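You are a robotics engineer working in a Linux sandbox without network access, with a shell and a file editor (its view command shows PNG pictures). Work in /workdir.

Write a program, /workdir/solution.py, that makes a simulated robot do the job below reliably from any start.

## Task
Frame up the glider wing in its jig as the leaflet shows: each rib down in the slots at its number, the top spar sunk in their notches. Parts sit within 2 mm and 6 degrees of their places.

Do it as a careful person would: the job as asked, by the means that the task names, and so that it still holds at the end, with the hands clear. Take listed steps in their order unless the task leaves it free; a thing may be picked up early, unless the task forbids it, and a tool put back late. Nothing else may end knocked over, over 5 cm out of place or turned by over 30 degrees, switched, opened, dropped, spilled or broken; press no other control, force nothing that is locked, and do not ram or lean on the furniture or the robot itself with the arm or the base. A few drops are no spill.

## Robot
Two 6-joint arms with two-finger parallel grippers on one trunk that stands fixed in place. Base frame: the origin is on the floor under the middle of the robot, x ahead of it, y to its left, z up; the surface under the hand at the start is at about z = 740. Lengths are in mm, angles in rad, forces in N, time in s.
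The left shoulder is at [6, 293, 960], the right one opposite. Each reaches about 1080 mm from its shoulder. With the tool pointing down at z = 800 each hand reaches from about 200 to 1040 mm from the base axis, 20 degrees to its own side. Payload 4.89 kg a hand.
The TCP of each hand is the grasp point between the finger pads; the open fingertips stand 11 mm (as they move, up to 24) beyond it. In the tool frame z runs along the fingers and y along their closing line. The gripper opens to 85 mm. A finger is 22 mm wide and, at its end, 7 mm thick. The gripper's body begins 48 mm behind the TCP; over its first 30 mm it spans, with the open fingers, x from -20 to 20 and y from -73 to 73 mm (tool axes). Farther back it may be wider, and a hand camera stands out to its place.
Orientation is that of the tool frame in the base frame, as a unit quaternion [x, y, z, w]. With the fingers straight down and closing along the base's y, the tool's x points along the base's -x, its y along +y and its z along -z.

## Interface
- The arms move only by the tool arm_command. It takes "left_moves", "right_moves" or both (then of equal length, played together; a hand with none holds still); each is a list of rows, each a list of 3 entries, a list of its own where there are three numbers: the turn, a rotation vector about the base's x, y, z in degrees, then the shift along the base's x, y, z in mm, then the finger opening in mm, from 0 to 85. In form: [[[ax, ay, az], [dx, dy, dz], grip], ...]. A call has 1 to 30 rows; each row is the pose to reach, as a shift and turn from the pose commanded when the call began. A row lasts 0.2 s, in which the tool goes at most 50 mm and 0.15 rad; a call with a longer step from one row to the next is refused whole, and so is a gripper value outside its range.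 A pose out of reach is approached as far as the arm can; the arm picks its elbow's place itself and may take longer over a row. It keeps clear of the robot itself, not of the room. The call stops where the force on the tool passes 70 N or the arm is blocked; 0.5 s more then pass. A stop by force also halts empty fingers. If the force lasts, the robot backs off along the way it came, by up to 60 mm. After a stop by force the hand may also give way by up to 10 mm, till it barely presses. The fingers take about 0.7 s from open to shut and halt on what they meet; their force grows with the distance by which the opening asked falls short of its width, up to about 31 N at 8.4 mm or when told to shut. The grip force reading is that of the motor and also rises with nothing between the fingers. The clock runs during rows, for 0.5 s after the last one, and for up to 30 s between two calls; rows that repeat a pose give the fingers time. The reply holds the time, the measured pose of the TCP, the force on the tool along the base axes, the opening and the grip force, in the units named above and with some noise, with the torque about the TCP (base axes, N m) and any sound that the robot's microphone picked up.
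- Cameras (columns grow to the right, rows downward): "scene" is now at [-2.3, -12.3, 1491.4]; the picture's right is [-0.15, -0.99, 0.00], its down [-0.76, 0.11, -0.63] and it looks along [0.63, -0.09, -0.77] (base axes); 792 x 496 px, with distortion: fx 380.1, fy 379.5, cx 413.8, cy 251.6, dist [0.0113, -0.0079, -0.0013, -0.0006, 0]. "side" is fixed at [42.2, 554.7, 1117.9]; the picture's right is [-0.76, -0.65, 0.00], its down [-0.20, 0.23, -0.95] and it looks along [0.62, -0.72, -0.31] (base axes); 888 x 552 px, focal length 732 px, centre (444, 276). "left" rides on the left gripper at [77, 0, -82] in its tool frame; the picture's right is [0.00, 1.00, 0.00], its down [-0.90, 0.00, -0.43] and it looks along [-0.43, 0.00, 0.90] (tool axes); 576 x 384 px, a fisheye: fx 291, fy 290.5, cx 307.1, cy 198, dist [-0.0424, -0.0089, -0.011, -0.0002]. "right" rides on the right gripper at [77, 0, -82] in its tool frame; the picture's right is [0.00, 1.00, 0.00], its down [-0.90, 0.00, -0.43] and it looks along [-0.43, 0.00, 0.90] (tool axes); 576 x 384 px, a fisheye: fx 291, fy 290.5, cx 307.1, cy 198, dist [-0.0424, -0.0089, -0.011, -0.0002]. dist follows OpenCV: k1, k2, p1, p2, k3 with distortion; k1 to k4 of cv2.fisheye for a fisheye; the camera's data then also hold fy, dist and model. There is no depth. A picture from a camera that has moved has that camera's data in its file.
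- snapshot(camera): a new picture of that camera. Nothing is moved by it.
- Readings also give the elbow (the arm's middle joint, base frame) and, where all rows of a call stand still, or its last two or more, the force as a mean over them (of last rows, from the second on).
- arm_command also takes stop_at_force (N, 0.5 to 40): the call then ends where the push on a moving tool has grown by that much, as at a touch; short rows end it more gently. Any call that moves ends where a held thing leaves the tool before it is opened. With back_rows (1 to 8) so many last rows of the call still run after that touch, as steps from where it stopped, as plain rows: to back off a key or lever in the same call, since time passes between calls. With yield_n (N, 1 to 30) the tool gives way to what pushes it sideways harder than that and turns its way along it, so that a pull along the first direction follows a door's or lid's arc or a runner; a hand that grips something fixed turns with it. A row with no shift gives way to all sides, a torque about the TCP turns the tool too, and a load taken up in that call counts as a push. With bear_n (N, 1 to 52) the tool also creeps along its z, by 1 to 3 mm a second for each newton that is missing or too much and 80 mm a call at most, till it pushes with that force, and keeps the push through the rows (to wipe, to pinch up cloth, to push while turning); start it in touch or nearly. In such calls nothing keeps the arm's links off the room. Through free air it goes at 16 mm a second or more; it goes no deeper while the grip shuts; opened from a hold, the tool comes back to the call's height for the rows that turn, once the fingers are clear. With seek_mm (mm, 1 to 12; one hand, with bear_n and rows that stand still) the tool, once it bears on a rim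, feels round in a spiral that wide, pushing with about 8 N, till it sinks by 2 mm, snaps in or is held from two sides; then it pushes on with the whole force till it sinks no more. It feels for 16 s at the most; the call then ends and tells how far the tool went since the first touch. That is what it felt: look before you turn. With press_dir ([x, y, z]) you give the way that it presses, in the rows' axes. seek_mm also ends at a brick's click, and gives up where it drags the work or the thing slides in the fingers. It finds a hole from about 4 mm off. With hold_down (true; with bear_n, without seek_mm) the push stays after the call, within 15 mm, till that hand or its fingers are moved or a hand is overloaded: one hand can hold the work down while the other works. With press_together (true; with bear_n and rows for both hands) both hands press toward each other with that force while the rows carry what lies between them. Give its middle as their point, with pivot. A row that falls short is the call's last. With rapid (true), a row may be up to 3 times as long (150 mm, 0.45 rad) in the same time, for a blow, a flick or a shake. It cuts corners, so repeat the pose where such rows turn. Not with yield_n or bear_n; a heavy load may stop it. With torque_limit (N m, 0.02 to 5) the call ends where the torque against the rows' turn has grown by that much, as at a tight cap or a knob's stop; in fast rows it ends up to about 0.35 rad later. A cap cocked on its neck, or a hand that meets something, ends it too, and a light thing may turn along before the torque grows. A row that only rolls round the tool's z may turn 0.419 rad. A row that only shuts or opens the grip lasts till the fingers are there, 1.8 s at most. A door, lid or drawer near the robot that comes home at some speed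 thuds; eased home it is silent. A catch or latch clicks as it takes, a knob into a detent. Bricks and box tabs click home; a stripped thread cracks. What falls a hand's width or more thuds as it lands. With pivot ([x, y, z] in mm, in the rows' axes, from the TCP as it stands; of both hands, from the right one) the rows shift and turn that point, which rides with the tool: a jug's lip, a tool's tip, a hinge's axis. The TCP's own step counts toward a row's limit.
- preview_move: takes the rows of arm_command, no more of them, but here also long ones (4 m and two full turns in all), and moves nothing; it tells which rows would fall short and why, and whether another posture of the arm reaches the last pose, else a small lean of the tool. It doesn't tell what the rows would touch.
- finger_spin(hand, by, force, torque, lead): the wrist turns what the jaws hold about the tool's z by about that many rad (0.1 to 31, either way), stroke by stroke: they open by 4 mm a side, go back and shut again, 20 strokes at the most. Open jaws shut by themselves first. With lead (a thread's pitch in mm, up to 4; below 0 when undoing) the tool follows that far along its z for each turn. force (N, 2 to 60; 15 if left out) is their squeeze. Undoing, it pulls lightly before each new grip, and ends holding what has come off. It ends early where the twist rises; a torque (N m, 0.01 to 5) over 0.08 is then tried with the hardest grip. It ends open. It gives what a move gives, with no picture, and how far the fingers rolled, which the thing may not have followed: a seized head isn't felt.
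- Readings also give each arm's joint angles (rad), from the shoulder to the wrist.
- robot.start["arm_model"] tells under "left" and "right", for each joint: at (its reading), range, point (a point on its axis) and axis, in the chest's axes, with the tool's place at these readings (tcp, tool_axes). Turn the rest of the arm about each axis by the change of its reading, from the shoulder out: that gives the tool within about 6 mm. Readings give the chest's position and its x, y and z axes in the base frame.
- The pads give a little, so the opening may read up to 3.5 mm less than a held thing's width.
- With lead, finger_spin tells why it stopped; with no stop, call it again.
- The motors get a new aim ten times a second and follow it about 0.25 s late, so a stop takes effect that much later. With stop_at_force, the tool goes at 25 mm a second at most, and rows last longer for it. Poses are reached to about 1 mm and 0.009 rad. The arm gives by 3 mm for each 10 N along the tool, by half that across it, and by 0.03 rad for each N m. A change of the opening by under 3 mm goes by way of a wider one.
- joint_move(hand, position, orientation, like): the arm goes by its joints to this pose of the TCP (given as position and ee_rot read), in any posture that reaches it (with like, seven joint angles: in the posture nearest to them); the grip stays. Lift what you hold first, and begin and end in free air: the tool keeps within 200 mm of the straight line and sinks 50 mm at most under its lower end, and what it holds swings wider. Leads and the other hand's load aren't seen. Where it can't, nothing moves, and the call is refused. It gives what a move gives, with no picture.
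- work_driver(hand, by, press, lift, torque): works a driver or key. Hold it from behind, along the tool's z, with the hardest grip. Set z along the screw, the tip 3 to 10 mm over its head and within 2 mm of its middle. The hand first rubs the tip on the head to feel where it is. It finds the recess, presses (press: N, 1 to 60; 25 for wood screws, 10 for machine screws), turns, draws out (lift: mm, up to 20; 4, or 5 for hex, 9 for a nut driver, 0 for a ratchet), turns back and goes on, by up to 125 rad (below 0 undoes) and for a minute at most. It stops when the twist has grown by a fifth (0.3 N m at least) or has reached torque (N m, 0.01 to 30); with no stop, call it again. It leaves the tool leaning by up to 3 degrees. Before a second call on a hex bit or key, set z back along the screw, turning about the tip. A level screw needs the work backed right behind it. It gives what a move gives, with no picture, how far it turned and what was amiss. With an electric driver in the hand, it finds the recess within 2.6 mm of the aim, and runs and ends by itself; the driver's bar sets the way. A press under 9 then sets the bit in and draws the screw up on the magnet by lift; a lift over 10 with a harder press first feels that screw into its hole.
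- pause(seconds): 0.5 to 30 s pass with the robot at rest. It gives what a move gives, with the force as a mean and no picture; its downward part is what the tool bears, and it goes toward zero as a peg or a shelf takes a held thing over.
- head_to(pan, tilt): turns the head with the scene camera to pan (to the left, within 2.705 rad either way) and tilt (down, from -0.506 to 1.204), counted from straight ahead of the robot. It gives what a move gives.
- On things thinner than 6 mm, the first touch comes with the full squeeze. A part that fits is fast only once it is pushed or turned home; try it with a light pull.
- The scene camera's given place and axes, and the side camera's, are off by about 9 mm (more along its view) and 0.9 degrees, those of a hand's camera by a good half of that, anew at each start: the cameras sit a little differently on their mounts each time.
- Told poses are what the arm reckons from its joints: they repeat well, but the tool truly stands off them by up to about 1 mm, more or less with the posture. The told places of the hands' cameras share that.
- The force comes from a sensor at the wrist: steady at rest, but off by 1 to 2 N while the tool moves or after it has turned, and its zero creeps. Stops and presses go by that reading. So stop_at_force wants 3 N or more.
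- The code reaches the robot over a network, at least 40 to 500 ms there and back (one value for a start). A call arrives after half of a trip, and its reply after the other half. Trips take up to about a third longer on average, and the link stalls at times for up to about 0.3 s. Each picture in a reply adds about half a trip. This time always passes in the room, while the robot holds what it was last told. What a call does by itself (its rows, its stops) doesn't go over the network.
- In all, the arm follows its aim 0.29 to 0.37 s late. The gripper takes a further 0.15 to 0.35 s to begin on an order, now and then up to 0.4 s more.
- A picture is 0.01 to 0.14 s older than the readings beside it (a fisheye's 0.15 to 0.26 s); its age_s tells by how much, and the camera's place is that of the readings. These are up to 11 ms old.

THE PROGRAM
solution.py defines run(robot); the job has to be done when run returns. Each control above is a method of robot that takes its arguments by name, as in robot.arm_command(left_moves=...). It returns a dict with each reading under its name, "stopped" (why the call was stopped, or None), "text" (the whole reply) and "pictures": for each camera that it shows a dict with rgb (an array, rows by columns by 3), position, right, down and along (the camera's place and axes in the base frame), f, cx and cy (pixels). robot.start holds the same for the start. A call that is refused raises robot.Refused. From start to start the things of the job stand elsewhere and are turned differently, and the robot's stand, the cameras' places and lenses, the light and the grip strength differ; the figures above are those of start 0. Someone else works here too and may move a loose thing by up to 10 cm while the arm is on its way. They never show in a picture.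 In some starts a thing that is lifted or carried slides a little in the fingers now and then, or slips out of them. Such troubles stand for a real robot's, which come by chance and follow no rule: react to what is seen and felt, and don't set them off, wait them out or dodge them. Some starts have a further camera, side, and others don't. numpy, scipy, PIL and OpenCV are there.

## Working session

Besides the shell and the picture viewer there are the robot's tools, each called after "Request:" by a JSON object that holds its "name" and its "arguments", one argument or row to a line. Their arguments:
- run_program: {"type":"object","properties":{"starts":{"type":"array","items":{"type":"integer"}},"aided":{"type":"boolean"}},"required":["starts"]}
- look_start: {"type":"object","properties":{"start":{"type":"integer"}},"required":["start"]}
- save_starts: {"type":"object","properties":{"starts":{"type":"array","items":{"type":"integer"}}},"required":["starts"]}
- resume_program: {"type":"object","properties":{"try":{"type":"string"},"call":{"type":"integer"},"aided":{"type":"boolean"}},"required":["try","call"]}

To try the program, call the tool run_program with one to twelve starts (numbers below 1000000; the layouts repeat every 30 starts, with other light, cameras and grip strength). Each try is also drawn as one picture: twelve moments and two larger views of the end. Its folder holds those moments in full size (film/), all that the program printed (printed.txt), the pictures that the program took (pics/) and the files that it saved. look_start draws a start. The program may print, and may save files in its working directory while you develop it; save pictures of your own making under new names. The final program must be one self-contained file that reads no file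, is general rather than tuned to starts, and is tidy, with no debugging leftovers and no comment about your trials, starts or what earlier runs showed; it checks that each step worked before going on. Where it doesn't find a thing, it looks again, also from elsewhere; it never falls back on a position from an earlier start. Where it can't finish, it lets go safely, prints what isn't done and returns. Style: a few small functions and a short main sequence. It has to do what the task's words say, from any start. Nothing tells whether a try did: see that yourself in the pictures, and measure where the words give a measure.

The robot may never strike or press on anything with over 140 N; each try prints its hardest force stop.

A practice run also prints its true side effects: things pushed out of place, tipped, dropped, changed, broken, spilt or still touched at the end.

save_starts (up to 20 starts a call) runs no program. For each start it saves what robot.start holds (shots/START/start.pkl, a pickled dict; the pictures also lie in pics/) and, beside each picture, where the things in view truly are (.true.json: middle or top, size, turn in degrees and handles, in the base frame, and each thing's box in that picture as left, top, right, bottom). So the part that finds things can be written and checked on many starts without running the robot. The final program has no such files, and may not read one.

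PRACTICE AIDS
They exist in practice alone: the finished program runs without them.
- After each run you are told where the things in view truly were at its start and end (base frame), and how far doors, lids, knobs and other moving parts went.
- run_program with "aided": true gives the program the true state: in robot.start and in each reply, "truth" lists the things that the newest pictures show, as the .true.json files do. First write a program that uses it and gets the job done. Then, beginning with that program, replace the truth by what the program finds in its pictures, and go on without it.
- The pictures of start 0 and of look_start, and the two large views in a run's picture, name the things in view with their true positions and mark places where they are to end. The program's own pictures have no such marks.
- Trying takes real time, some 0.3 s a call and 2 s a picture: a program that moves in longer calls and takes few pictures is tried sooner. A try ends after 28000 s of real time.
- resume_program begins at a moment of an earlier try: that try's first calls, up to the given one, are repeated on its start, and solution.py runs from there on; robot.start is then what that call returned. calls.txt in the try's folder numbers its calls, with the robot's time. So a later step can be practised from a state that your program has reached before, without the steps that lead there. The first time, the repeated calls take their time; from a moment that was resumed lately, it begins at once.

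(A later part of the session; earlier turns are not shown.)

Request:
{"name": "run_program", "arguments": {
  "starts": [210,211,212,213,214,215,216,217,218,219,220,221]
}}

```text
start 210: the program ran to its end; ended at 750 s after 382 calls; force stops 0; side effects: none; picture: runs/035_start210/film.png
truly, at the start (base frame, mm): leading edge strip middle [560.0, -84.0, 759.0], turned 173.0 degrees; spruce spar middle [626.0, 143.0, 755.0], turned 0.0 degrees; spruce spar middle [626.0, 171.0, 755.0], turned 0.0 degrees; trailing edge strip middle [626.0, 206.0, 756.0], turned 10.0 degrees; wing rib middle [642.0, -352.0, 755.0], turned 0.0 degrees; wing rib middle [546.0, -352.0, 755.0], turned 0.0 degrees; wing rib middle [706.0, -352.0, 755.0], turned 0.0 degrees; wing rib middle [578.0, -352.0, 755.0], turned 0.0 degrees; wing rib middle [674.0, -352.0, 755.0], turned 0.0 degrees; wing rib middle [610.0, -352.0, 755.0], turned 0.0 degrees; green receiver card middle [656.0, 324.0, 766.0], turned -90.0 degrees; red receiver card middle [656.0, 358.0, 766.0], turned -90.0 degrees; wing leaflet middle [884.0, -116.0, 873.0], turned -96.0 degrees; blue receiver card middle [656.0, 392.0, 766.0], turned -90.0 degrees; timer battery middle [556.0, 395.0, 752.0], turned -86.0 degrees
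truly, at the end (base frame, mm): leading edge strip middle [556.0, -90.0, 767.0], turned -90.0 degrees; spruce spar middle [594.0, -90.0, 778.0], turned -90.0 degrees; spruce spar middle [594.0, -90.0, 763.0], turned -90.0 degrees; trailing edge strip middle [669.0, -90.0, 764.0], turned -90.0 degrees; wing rib middle [622.0, 35.0, 771.0], turned -90.0 degrees; wing rib middle [618.0, -15.0, 771.0], turned -90.0 degrees; wing rib middle [614.0, -65.0, 771.0], turned -90.0 degrees; wing rib middle [609.0, -115.0, 771.0], turned -90.0 degrees; wing rib middle [605.0, -165.0, 771.0], turned -90.0 degrees; wing rib middle [601.0, -215.0, 771.0], turned -90.0 degrees; timer antenna middle [501.0, 485.0, 776.0], turned 90.0 degrees; timer battery middle [556.0, 395.0, 752.0], turned -86.0 degrees; thumb nut middle [501.0, 575.0, 746.0], turned 90.0 degrees; yellow receiver card middle [656.0, 426.0, 766.0], turned -90.0 degrees; blue receiver card middle [656.0, 392.0, 766.0], turned -90.0 degrees; red receiver card middle [656.0, 358.0, 766.0], turned -90.0 degrees
rib 2: it slipped out of the fingers

start 211: the program ran to its end; ended at 874 s after 369 calls; force stops 0; side effects: none; picture: runs/035_start211/film.png
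truly, at the start (base frame, mm): leading edge strip middle [688.0, 46.0, 759.0], turned 177.0 degrees; spruce spar middle [676.0, 93.0, 755.0], turned 0.0 degrees; spruce spar middle [676.0, 121.0, 755.0], turned 0.0 degrees; trailing edge strip middle [676.0, 156.0, 756.0], turned 10.0 degrees; wing rib middle [692.0, -402.0, 755.0], turned 0.0 degrees; wing rib middle [596.0, -402.0, 755.0], turned 0.0 degrees; wing rib middle [756.0, -402.0, 755.0], turned 0.0 degrees; wing rib middle [628.0, -402.0, 755.0], turned 0.0 degrees; wing rib middle [724.0, -402.0, 755.0], turned 0.0 degrees; wing rib middle [660.0, -402.0, 755.0], turned 0.0 degrees; green receiver card middle [706.0, 274.0, 766.0], turned -90.0 degrees; red receiver card middle [706.0, 308.0, 766.0], turned -90.0 degrees
truly, at the end (base frame, mm): leading edge strip middle [606.0, -139.0, 767.0], turned -90.0 degrees; spruce spar middle [644.0, -140.0, 778.0], turned -90.0 degrees; spruce spar middle [644.0, -141.0, 763.0], turned -90.0 degrees; trailing edge strip middle [719.0, -139.0, 764.0], turned -90.0 degrees; wing rib middle [672.0, -15.0, 771.0], turned -90.0 degrees; wing rib middle [668.0, -64.0, 771.0], turned -90.0 degrees; wing rib middle [664.0, -114.0, 771.0], turned -90.0 degrees; wing rib middle [659.0, -164.0, 771.0], turned -90.0 degrees; wing rib middle [655.0, -214.0, 771.0], turned -90.0 degrees; wing rib middle [651.0, -264.0, 771.0], turned -90.0 degrees; timer antenna middle [551.0, 435.0, 776.0], turned 90.0 degrees; thumb nut middle [551.0, 525.0, 746.0], turned 90.0 degrees; timer battery middle [606.0, 345.0, 752.0], turned -86.0 degrees; lap timer base middle [666.0, 530.0, 779.0], turned -90.0 degrees; yellow receiver card middle [706.0, 376.0, 766.0], turned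 -90.0 degrees; blue receiver card middle [706.0, 342.0, 766.0], turned -90.0 degrees
trailing edge: it slipped out of the fingers

start 212: the program ran to its end; ended at 649 s after 320 calls; force stops 0; side effects: none; picture: runs/035_start212/film.png
truly, at the start (base frame, mm): leading edge strip middle [588.0, 86.0, 759.0], turned -179.0 degrees; spruce spar middle [608.0, 114.0, 755.0], turned 0.0 degrees; spruce spar middle [626.0, 169.0, 755.0], turned 3.0 degrees; trailing edge strip middle [626.0, 206.0, 756.0], turned 10.0 degrees; wing rib middle [642.0, -352.0, 755.0], turned 0.0 degrees; wing rib middle [546.0, -352.0, 755.0], turned 0.0 degrees; wing rib middle [706.0, -352.0, 755.0], turned 0.0 degrees; wing rib middle [578.0, -352.0, 755.0], turned 0.0 degrees; wing rib middle [674.0, -352.0, 755.0], turned 0.0 degrees; wing rib middle [610.0, -352.0, 755.0], turned 0.0 degrees; green receiver card middle [656.0, 324.0, 766.0], turned -90.0 degrees; red receiver card middle [656.0, 358.0, 766.0], turned -90.0 degrees; blue receiver card middle [656.0, 392.0, 766.0], turned -90.0 degrees; timer battery middle [556.0, 395.0, 752.0], turned -86.0 degrees; yellow receiver card middle [656.0, 426.0, 766.0], turned -90.0 degrees; wing leaflet middle [908.0, -37.0, 873.0], turned -91.0 degrees
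truly, at the end (base frame, mm): leading edge strip middle [556.0, -90.0, 767.0], turned -90.0 degrees; spruce spar middle [594.0, -90.0, 763.0], turned -90.0 degrees; spruce spar middle [594.0, -90.0, 778.0], turned -90.0 degrees; trailing edge strip middle [670.0, -90.0, 764.0], turned -90.0 degrees; wing rib middle [623.0, 35.0, 771.0], turned -90.0 degrees; wing rib middle [618.0, -15.0, 771.0], turned -90.0 degrees; wing rib middle [614.0, -65.0, 771.0], turned -90.0 degrees; wing rib middle [610.0, -115.0, 771.0], turned -90.0 degrees; wing rib middle [605.0, -165.0, 771.0], turned -90.0 degrees; wing rib middle [601.0, -215.0, 771.0], turned -90.0 degrees; timer antenna middle [501.0, 485.0, 776.0], turned 90.0 degrees; timer battery middle [556.0, 395.0, 752.0], turned -86.0 degrees; thumb nut middle [501.0, 575.0, 746.0], turned 90.0 degrees; yellow receiver card middle [656.0, 426.0, 766.0], turned -90.0 degrees; blue receiver card middle [656.0, 392.0, 766.0], turned -90.0 degrees; red receiver card middle [656.0, 358.0, 766.0], turned -90.0 degrees

start 213: the program ran to its end; ended at 698 s after 385 calls; force stops 0; side effects: none; picture: runs/035_start213/film.png
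truly, at the start (base frame, mm): leading edge strip middle [626.0, 109.0, 759.0], turned 0.0 degrees; spruce spar middle [626.0, 143.0, 755.0], turned 0.0 degrees; spruce spar middle [626.0, 171.0, 755.0], turned 0.0 degrees; trailing edge strip middle [626.0, 206.0, 756.0], turned 10.0 degrees; wing rib middle [642.0, -352.0, 755.0], turned 0.0 degrees; wing rib middle [546.0, -352.0, 755.0], turned 0.0 degrees; wing rib middle [706.0, -352.0, 755.0], turned 0.0 degrees; wing rib middle [578.0, -352.0, 755.0], turned 0.0 degrees; wing rib middle [674.0, -352.0, 755.0], turned 0.0 degrees; wing rib middle [610.0, -352.0, 755.0], turned 0.0 degrees; green receiver card middle [656.0, 324.0, 766.0], turned -90.0 degrees; red receiver card middle [656.0, 358.0, 766.0], turned -90.0 degrees; blue receiver card middle [656.0, 392.0, 766.0], turned -90.0 degrees; timer battery middle [556.0, 395.0, 752.0], turned -86.0 degrees; wing leaflet middle [873.0, -169.0, 873.0], turned -92.0 degrees; yellow receiver card middle [656.0, 426.0, 766.0], turned -90.0 degrees
truly, at the end (base frame, mm): leading edge strip middle [556.0, -89.0, 767.0], turned -90.0 degrees; spruce spar middle [594.0, -90.0, 778.0], turned -90.0 degrees; spruce spar middle [594.0, -90.0, 763.0], turned -90.0 degrees; trailing edge strip middle [670.0, -90.0, 764.0], turned -90.0 degrees; wing rib middle [622.0, 35.0, 771.0], turned -90.0 degrees; wing rib middle [618.0, -15.0, 771.0], turned -90.0 degrees; wing rib middle [614.0, -65.0, 771.0], turned -90.0 degrees; wing rib middle [609.0, -115.0, 771.0], turned -90.0 degrees; wing rib middle [605.0, -165.0, 771.0], turned -90.0 degrees; wing rib middle [601.0, -215.0, 771.0], turned -90.0 degrees; timer antenna middle [501.0, 485.0, 776.0], turned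 90.0 degrees; timer battery middle [556.0, 395.0, 752.0], turned -86.0 degrees; thumb nut middle [501.0, 575.0, 746.0], turned 90.0 degrees; yellow receiver card middle [656.0, 426.0, 766.0], turned -90.0 degrees; blue receiver card middle [656.0, 392.0, 766.0], turned -90.0 degrees; red receiver card middle [656.0, 358.0, 766.0], turned -90.0 degrees

start 214: the program ran to its end; ended at 702 s after 332 calls; force stops 0; side effects: none; picture: runs/035_start214/film.png
truly, at the start (base frame, mm): leading edge strip middle [626.0, 109.0, 759.0], turned 0.0 degrees; spruce spar middle [626.0, 143.0, 755.0], turned 0.0 degrees; spruce spar middle [626.0, 171.0, 755.0], turned 0.0 degrees; trailing edge strip middle [626.0, 206.0, 756.0], turned 10.0 degrees; wing rib middle [642.0, -352.0, 755.0], turned 0.0 degrees; wing rib middle [546.0, -352.0, 755.0], turned 0.0 degrees; wing rib middle [706.0, -352.0, 755.0], turned 0.0 degrees; wing rib middle [578.0, -352.0, 755.0], turned 0.0 degrees; wing rib middle [674.0, -352.0, 755.0], turned 0.0 degrees; wing rib middle [610.0, -352.0, 755.0], turned 0.0 degrees; green receiver card middle [656.0, 324.0, 766.0], turned -90.0 degrees; wing leaflet middle [911.0, -189.0, 873.0], turned -92.0 degrees; red receiver card middle [656.0, 358.0, 766.0], turned -90.0 degrees; blue receiver card middle [656.0, 392.0, 766.0], turned -90.0 degrees; timer battery middle [556.0, 395.0, 752.0], turned -86.0 degrees
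truly, at the end (base frame, mm): leading edge strip middle [556.0, -89.0, 767.0], turned -90.0 degrees; spruce spar middle [594.0, -89.0, 778.0], turned -90.0 degrees; spruce spar middle [594.0, -91.0, 763.0], turned -90.0 degrees; trailing edge strip middle [670.0, -90.0, 764.0], turned -90.0 degrees; wing rib middle [623.0, 35.0, 771.0], turned -90.0 degrees; wing rib middle [619.0, -15.0, 771.0], turned -90.0 degrees; wing rib middle [614.0, -65.0, 771.0], turned -90.0 degrees; wing rib middle [609.0, -115.0, 771.0], turned -90.0 degrees; wing rib middle [605.0, -165.0, 771.0], turned -90.0 degrees; wing rib middle [600.0, -215.0, 771.0], turned -90.0 degrees; timer antenna middle [501.0, 485.0, 776.0], turned 90.0 degrees; timer battery middle [556.0, 395.0, 752.0], turned -86.0 degrees; thumb nut middle [501.0, 575.0, 746.0], turned 90.0 degrees; yellow receiver card middle [656.0, 426.0, 766.0], turned -90.0 degrees; blue receiver card middle [656.0, 392.0, 766.0], turned -90.0 degrees; red receiver card middle [656.0, 358.0, 766.0], turned -90.0 degrees

start 215: the program ran to its end; ended at 668 s after 335 calls; force stops 0; side effects: none; picture: runs/035_start215/film.png
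truly, at the start (base frame, mm): leading edge strip middle [620.0, 37.0, 759.0], turned 168.0 degrees; spruce spar middle [624.0, 92.0, 755.0], turned 0.0 degrees; spruce spar middle [626.0, 121.0, 755.0], turned 0.0 degrees; trailing edge strip middle [626.0, 156.0, 756.0], turned 10.0 degrees; wing rib middle [642.0, -402.0, 755.0], turned 0.0 degrees; wing rib middle [546.0, -402.0, 755.0], turned 0.0 degrees; wing rib middle [706.0, -402.0, 755.0], turned 0.0 degrees; wing rib middle [578.0, -402.0, 755.0], turned 0.0 degrees; wing rib middle [674.0, -402.0, 755.0], turned 0.0 degrees; wing rib middle [610.0, -402.0, 755.0], turned 0.0 degrees; green receiver card middle [656.0, 274.0, 766.0], turned -90.0 degrees; red receiver card middle [656.0, 308.0, 766.0], turned -90.0 degrees; blue receiver card middle [656.0, 342.0, 766.0], turned -90.0 degrees; timer battery middle [556.0, 345.0, 752.0], turned -86.0 degrees; yellow receiver card middle [656.0, 376.0, 766.0], turned -90.0 degrees; timer antenna middle [501.0, 435.0, 776.0], turned 90.0 degrees
truly, at the end (base frame, mm): leading edge strip middle [556.0, -140.0, 767.0], turned -90.0 degrees; spruce spar middle [594.0, -140.0, 778.0], turned -90.0 degrees; spruce spar middle [594.0, -140.0, 763.0], turned -90.0 degrees; trailing edge strip middle [670.0, -140.0, 764.0], turned -90.0 degrees; wing rib middle [622.0, -15.0, 771.0], turned -90.0 degrees; wing rib middle [618.0, -65.0, 771.0], turned -90.0 degrees; wing rib middle [614.0, -115.0, 771.0], turned -90.0 degrees; wing rib middle [609.0, -165.0, 771.0], turned -90.0 degrees; wing rib middle [605.0, -215.0, 771.0], turned -90.0 degrees; wing rib middle [601.0, -265.0, 771.0], turned -90.0 degrees; timer antenna middle [501.0, 435.0, 776.0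], turned 90.0 degrees; thumb nut middle [501.0, 525.0, 746.0], turned 90.0 degrees; timer battery middle [556.0, 345.0, 752.0], turned -86.0 degrees; yellow receiver card middle [656.0, 376.0, 766.0], turned -90.0 degrees; lap timer base middle [616.0, 530.0, 779.0], turned -90.0 degrees; blue receiver card middle [656.0, 342.0, 766.0], turned -90.0 degrees

start 216: the program ran to its end; ended at 658 s after 344 calls; force stops 0; side effects: none; picture: runs/035_start216/film.png
truly, at the start (base frame, mm): leading edge strip middle [626.0, 109.0, 759.0], turned 0.0 degrees; spruce spar middle [626.0, 143.0, 755.0], turned 0.0 degrees; spruce spar middle [626.0, 171.0, 755.0], turned 0.0 degrees; trailing edge strip middle [626.0, 206.0, 756.0], turned 10.0 degrees; wing rib middle [642.0, -352.0, 755.0], turned 0.0 degrees; wing rib middle [546.0, -352.0, 755.0], turned 0.0 degrees; wing rib middle [706.0, -352.0, 755.0], turned 0.0 degrees; wing rib middle [578.0, -352.0, 755.0], turned 0.0 degrees; wing rib middle [674.0, -352.0, 755.0], turned 0.0 degrees; wing rib middle [610.0, -352.0, 755.0], turned 0.0 degrees; green receiver card middle [656.0, 324.0, 766.0], turned -90.0 degrees; red receiver card middle [656.0, 358.0, 766.0], turned -90.0 degrees; blue receiver card middle [656.0, 392.0, 766.0], turned -90.0 degrees; timer battery middle [556.0, 395.0, 752.0], turned -86.0 degrees; yellow receiver card middle [656.0, 426.0, 766.0], turned -90.0 degrees; timer antenna middle [501.0, 485.0, 776.0], turned 90.0 degrees
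truly, at the end (base frame, mm): leading edge strip middle [556.0, -90.0, 767.0], turned -90.0 degrees; spruce spar middle [595.0, -91.0, 778.0], turned -90.0 degrees; spruce spar middle [594.0, -90.0, 763.0], turned -90.0 degrees; trailing edge strip middle [670.0, -89.0, 764.0], turned -90.0 degrees; wing rib middle [623.0, 35.0, 771.0], turned -89.0 degrees; wing rib middle [619.0, -15.0, 771.0], turned -89.0 degrees; wing rib middle [614.0, -65.0, 771.0], turned -89.0 degrees; wing rib middle [610.0, -115.0, 771.0], turned -90.0 degrees; wing rib middle [606.0, -165.0, 771.0], turned -89.0 degrees; wing rib middle [601.0, -215.0, 771.0], turned -90.0 degrees; timer antenna middle [501.0, 485.0, 776.0], turned 90.0 degrees; timer battery middle [556.0, 395.0, 752.0], turned -86.0 degrees; thumb nut middle [501.0, 575.0, 746.0], turned 90.0 degrees; yellow receiver card middle [656.0, 426.0, 766.0], turned -90.0 degrees; blue receiver card middle [656.0, 392.0, 766.0], turned -90.0 degrees; red receiver card middle [656.0, 358.0, 766.0], turned -90.0 degrees

start 217: the program ran to its end; ended at 711 s after 332 calls; force stops 0; side effects: none; picture: runs/035_start217/film.png
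truly, at the start (base frame, mm): leading edge strip middle [562.0, 86.0, 758.0], turned 176.0 degrees; spruce spar middle [606.0, 123.0, 755.0], turned 0.0 degrees; spruce spar middle [626.0, 171.0, 755.0], turned 0.0 degrees; trailing edge strip middle [627.0, 203.0, 756.0], turned 6.0 degrees; wing rib middle [642.0, -352.0, 755.0], turned 0.0 degrees; wing rib middle [546.0, -352.0, 755.0], turned 0.0 degrees; wing rib middle [706.0, -352.0, 755.0], turned 0.0 degrees; wing rib middle [578.0, -352.0, 755.0], turned 0.0 degrees; wing rib middle [674.0, -352.0, 755.0], turned 0.0 degrees; wing rib middle [610.0, -352.0, 755.0], turned 0.0 degrees; green receiver card middle [656.0, 324.0, 766.0], turned -90.0 degrees; red receiver card middle [656.0, 358.0, 766.0], turned -90.0 degrees; blue receiver card middle [656.0, 392.0, 766.0], turned -90.0 degrees; timer battery middle [556.0, 395.0, 752.0], turned -86.0 degrees; yellow receiver card middle [656.0, 426.0, 766.0], turned -90.0 degrees; timer antenna middle [501.0, 485.0, 776.0], turned 90.0 degrees
truly, at the end (base frame, mm): leading edge strip middle [556.0, -90.0, 767.0], turned -90.0 degrees; spruce spar middle [594.0, -90.0, 763.0], turned -90.0 degrees; spruce spar middle [594.0, -90.0, 778.0], turned -90.0 degrees; trailing edge strip middle [670.0, -90.0, 764.0], turned -90.0 degrees; wing rib middle [622.0, 35.0, 771.0], turned -90.0 degrees; wing rib middle [618.0, -15.0, 771.0], turned -90.0 degrees; wing rib middle [614.0, -65.0, 771.0], turned -90.0 degrees; wing rib middle [609.0, -115.0, 771.0], turned -90.0 degrees; wing rib middle [605.0, -165.0, 771.0], turned -90.0 degrees; wing rib middle [601.0, -215.0, 771.0], turned -90.0 degrees; timer antenna middle [501.0, 485.0, 776.0], turned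 90.0 degrees; timer battery middle [556.0, 395.0, 752.0], turned -86.0 degrees; thumb nut middle [501.0, 575.0, 746.0], turned 90.0 degrees; yellow receiver card middle [656.0, 426.0, 766.0], turned -90.0 degrees; blue receiver card middle [656.0, 392.0, 766.0], turned -90.0 degrees; red receiver card middle [656.0, 358.0, 766.0], turned -90.0 degrees

start 218: the program ran to its end; ended at 773 s after 343 calls; force stops 0; side effects: none; picture: runs/035_start218/film.png
truly, at the start (base frame, mm): leading edge strip middle [463.0, -153.0, 754.0], turned 131.0 degrees; spruce spar middle [608.0, 128.0, 755.0], turned -3.0 degrees; spruce spar middle [626.0, 171.0, 755.0], turned 0.0 degrees; trailing edge strip middle [628.0, 206.0, 756.0], turned 10.0 degrees; wing rib middle [642.0, -352.0, 755.0], turned 0.0 degrees; wing rib middle [546.0, -352.0, 755.0], turned 0.0 degrees; wing rib middle [706.0, -352.0, 755.0], turned 0.0 degrees; wing rib middle [578.0, -352.0, 755.0], turned 0.0 degrees; wing rib middle [674.0, -352.0, 755.0], turned 0.0 degrees; wing rib middle [610.0, -352.0, 755.0], turned 0.0 degrees; green receiver card middle [656.0, 324.0, 766.0], turned -90.0 degrees; red receiver card middle [656.0, 358.0, 766.0], turned -90.0 degrees; blue receiver card middle [656.0, 392.0, 766.0], turned -90.0 degrees; timer battery middle [556.0, 395.0, 752.0], turned -86.0 degrees; yellow receiver card middle [656.0, 426.0, 766.0], turned -90.0 degrees; timer antenna middle [501.0, 485.0, 776.0], turned 90.0 degrees
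truly, at the end (base frame, mm): leading edge strip middle [557.0, -90.0, 767.0], turned -90.0 degrees; spruce spar middle [594.0, -90.0, 778.0], turned 90.0 degrees; spruce spar middle [594.0, -89.0, 763.0], turned -90.0 degrees; trailing edge strip middle [670.0, -89.0, 764.0], turned -90.0 degrees; wing rib middle [624.0, 36.0, 771.0], turned -90.0 degrees; wing rib middle [619.0, -15.0, 771.0], turned -90.0 degrees; wing rib middle [614.0, -65.0, 771.0], turned -90.0 degrees; wing rib middle [610.0, -115.0, 771.0], turned -90.0 degrees; wing rib middle [605.0, -165.0, 771.0], turned -90.0 degrees; wing rib middle [600.0, -214.0, 771.0], turned -90.0 degrees; timer antenna middle [501.0, 485.0, 776.0], turned 90.0 degrees; timer battery middle [556.0, 395.0, 752.0], turned -86.0 degrees; thumb nut middle [501.0, 575.0, 746.0], turned 90.0 degrees; yellow receiver card middle [656.0, 426.0, 766.0], turned -90.0 degrees; blue receiver card middle [656.0, 392.0, 766.0], turned -90.0 degrees; red receiver card middle [656.0, 358.0, 766.0], turned -90.0 degrees

start 219: the program ran to its end; ended at 799 s after 378 calls; force stops 0; side effects: none; picture: runs/035_start219/film.png
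truly, at the start (base frame, mm): leading edge strip middle [626.0, 109.0, 759.0], turned 0.0 degrees; spruce spar middle [626.0, 143.0, 755.0], turned 0.0 degrees; spruce spar middle [626.0, 171.0, 755.0], turned 0.0 degrees; trailing edge strip middle [626.0, 206.0, 756.0], turned 10.0 degrees; wing rib middle [642.0, -352.0, 755.0], turned 0.0 degrees; wing rib middle [546.0, -352.0, 755.0], turned 0.0 degrees; wing rib middle [706.0, -352.0, 755.0], turned 0.0 degrees; wing rib middle [578.0, -352.0, 755.0], turned 0.0 degrees; wing rib middle [674.0, -352.0, 755.0], turned 0.0 degrees; wing rib middle [610.0, -352.0, 755.0], turned 0.0 degrees; green receiver card middle [656.0, 324.0, 766.0], turned -90.0 degrees; red receiver card middle [656.0, 358.0, 766.0], turned -90.0 degrees; blue receiver card middle [656.0, 392.0, 766.0], turned -90.0 degrees; timer battery middle [556.0, 395.0, 752.0], turned -86.0 degrees; yellow receiver card middle [656.0, 426.0, 766.0], turned -90.0 degrees; timer antenna middle [501.0, 485.0, 776.0], turned 90.0 degrees
truly, at the end (base frame, mm): leading edge strip middle [556.0, -90.0, 767.0], turned -90.0 degrees; spruce spar middle [594.0, -90.0, 778.0], turned -90.0 degrees; spruce spar middle [594.0, -90.0, 763.0], turned -90.0 degrees; trailing edge strip middle [670.0, -90.0, 764.0], turned -90.0 degrees; wing rib middle [624.0, 35.0, 771.0], turned -90.0 degrees; wing rib middle [619.0, -15.0, 771.0], turned -90.0 degrees; wing rib middle [614.0, -65.0, 771.0], turned -90.0 degrees; wing rib middle [610.0, -115.0, 771.0], turned -90.0 degrees; wing rib middle [605.0, -165.0, 771.0], turned -90.0 degrees; wing rib middle [600.0, -216.0, 771.0], turned -90.0 degrees; timer antenna middle [501.0, 485.0, 776.0], turned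 90.0 degrees; timer battery middle [556.0, 395.0, 752.0], turned -86.0 degrees; thumb nut middle [501.0, 575.0, 746.0], turned 90.0 degrees; yellow receiver card middle [656.0, 426.0, 766.0], turned -90.0 degrees; blue receiver card middle [656.0, 392.0, 766.0], turned -90.0 degrees; red receiver card middle [656.0, 358.0, 766.0], turned -90.0 degrees

start 220: the program ran to its end; ended at 831 s after 350 calls; force stops 0; side effects: none; picture: runs/035_start220/film.png
truly, at the start (base frame, mm): leading edge strip middle [626.0, 109.0, 759.0], turned 0.0 degrees; spruce spar middle [628.0, 138.0, 755.0], turned 1.0 degrees; spruce spar middle [626.0, 171.0, 755.0], turned 0.0 degrees; trailing edge strip middle [626.0, 206.0, 756.0], turned 10.0 degrees; wing rib middle [642.0, -352.0, 755.0], turned 0.0 degrees; wing rib middle [546.0, -352.0, 755.0], turned 0.0 degrees; wing rib middle [706.0, -352.0, 755.0], turned 0.0 degrees; wing rib middle [578.0, -352.0, 755.0], turned 0.0 degrees; wing rib middle [674.0, -352.0, 755.0], turned 0.0 degrees; wing rib middle [610.0, -352.0, 755.0], turned 0.0 degrees; green receiver card middle [656.0, 324.0, 766.0], turned -90.0 degrees; red receiver card middle [656.0, 358.0, 766.0], turned -90.0 degrees; blue receiver card middle [656.0, 392.0, 766.0], turned -90.0 degrees; timer battery middle [556.0, 395.0, 752.0], turned -86.0 degrees; yellow receiver card middle [656.0, 426.0, 766.0], turned -90.0 degrees; timer antenna middle [501.0, 485.0, 776.0], turned 90.0 degrees
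truly, at the end (base frame, mm): leading edge strip middle [556.0, -90.0, 767.0], turned -90.0 degrees; spruce spar middle [593.0, -90.0, 778.0], turned -90.0 degrees; spruce spar middle [594.0, -90.0, 763.0], turned -90.0 degrees; trailing edge strip middle [670.0, -89.0, 764.0], turned -90.0 degrees; wing rib middle [622.0, 36.0, 771.0], turned -90.0 degrees; wing rib middle [618.0, -15.0, 771.0], turned -90.0 degrees; wing rib middle [613.0, -65.0, 771.0], turned -90.0 degrees; wing rib middle [609.0, -115.0, 771.0], turned -90.0 degrees; wing rib middle [605.0, -165.0, 771.0], turned -89.0 degrees; wing rib middle [600.0, -214.0, 771.0], turned -90.0 degrees; timer antenna middle [501.0, 485.0, 776.0], turned 90.0 degrees; timer battery middle [556.0, 395.0, 752.0], turned -86.0 degrees; thumb nut middle [501.0, 575.0, 746.0], turned 90.0 degrees; yellow receiver card middle [656.0, 426.0, 766.0], turned -90.0 degrees; blue receiver card middle [656.0, 392.0, 766.0], turned -90.0 degrees; red receiver card middle [656.0, 358.0, 766.0], turned -90.0 degrees

start 221: the program ran to its end; ended at 637 s after 329 calls; force stops 0; side effects: none; picture: runs/035_start221/film.png
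truly, at the start (base frame, mm): leading edge strip middle [626.0, 59.0, 759.0], turned 0.0 degrees; spruce spar middle [626.0, 93.0, 755.0], turned 0.0 degrees; spruce spar middle [627.0, 124.0, 755.0], turned 1.0 degrees; trailing edge strip middle [626.0, 156.0, 756.0], turned 10.0 degrees; wing rib middle [642.0, -402.0, 755.0], turned 0.0 degrees; wing rib middle [546.0, -402.0, 755.0], turned 0.0 degrees; wing rib middle [706.0, -402.0, 755.0], turned 0.0 degrees; wing rib middle [578.0, -402.0, 755.0], turned 0.0 degrees; wing rib middle [674.0, -402.0, 755.0], turned 0.0 degrees; wing rib middle [610.0, -402.0, 755.0], turned 0.0 degrees; green receiver card middle [656.0, 274.0, 766.0], turned -90.0 degrees; red receiver card middle [656.0, 308.0, 766.0], turned -90.0 degrees; blue receiver card middle [656.0, 342.0, 766.0], turned -90.0 degrees; timer battery middle [556.0, 345.0, 752.0], turned -86.0 degrees; yellow receiver card middle [656.0, 376.0, 766.0], turned -90.0 degrees; timer antenna middle [501.0, 435.0, 776.0], turned 90.0 degrees
truly, at the end (base frame, mm): leading edge strip middle [556.0, -140.0, 767.0], turned -90.0 degrees; spruce spar middle [594.0, -140.0, 763.0], turned -90.0 degrees; spruce spar middle [594.0, -140.0, 778.0], turned -90.0 degrees; trailing edge strip middle [670.0, -140.0, 764.0], turned -90.0 degrees; wing rib middle [623.0, -15.0, 771.0], turned -90.0 degrees; wing rib middle [618.0, -65.0, 771.0], turned -90.0 degrees; wing rib middle [614.0, -115.0, 771.0], turned -90.0 degrees; wing rib middle [609.0, -165.0, 771.0], turned -90.0 degrees; wing rib middle [605.0, -215.0, 771.0], turned -90.0 degrees; wing rib middle [601.0, -265.0, 771.0], turned -90.0 degrees; timer antenna middle [501.0, 435.0, 776.0],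 turned 90.0 degrees; thumb nut middle [501.0, 525.0, 746.0], turned 90.0 degrees; timer battery middle [556.0, 345.0, 752.0], turned -86.0 degrees; yellow receiver card middle [656.0, 376.0, 766.0], turned -90.0 degrees; lap timer base middle [616.0, 530.0, 779.0], turned -90.0 degrees; blue receiver card middle [656.0, 342.0, 766.0], turned -90.0 degrees
```

```bash
cd /workdir && cp solution.py final_035.py; ls runs/035_start211 runs/035_start211/film
```

```text
runs/035_start211:
calls.txt
film
film.png
pics
printed.txt
solution.py

runs/035_start211/film:
00_0s.png
01_30s.png
02_48s.png
03_86s.png
04_114s.png
05_193s.png
06_241s.png
07_305s.png
08_413s.png
09_573s.png
10_710s.png
11_874s.png
```

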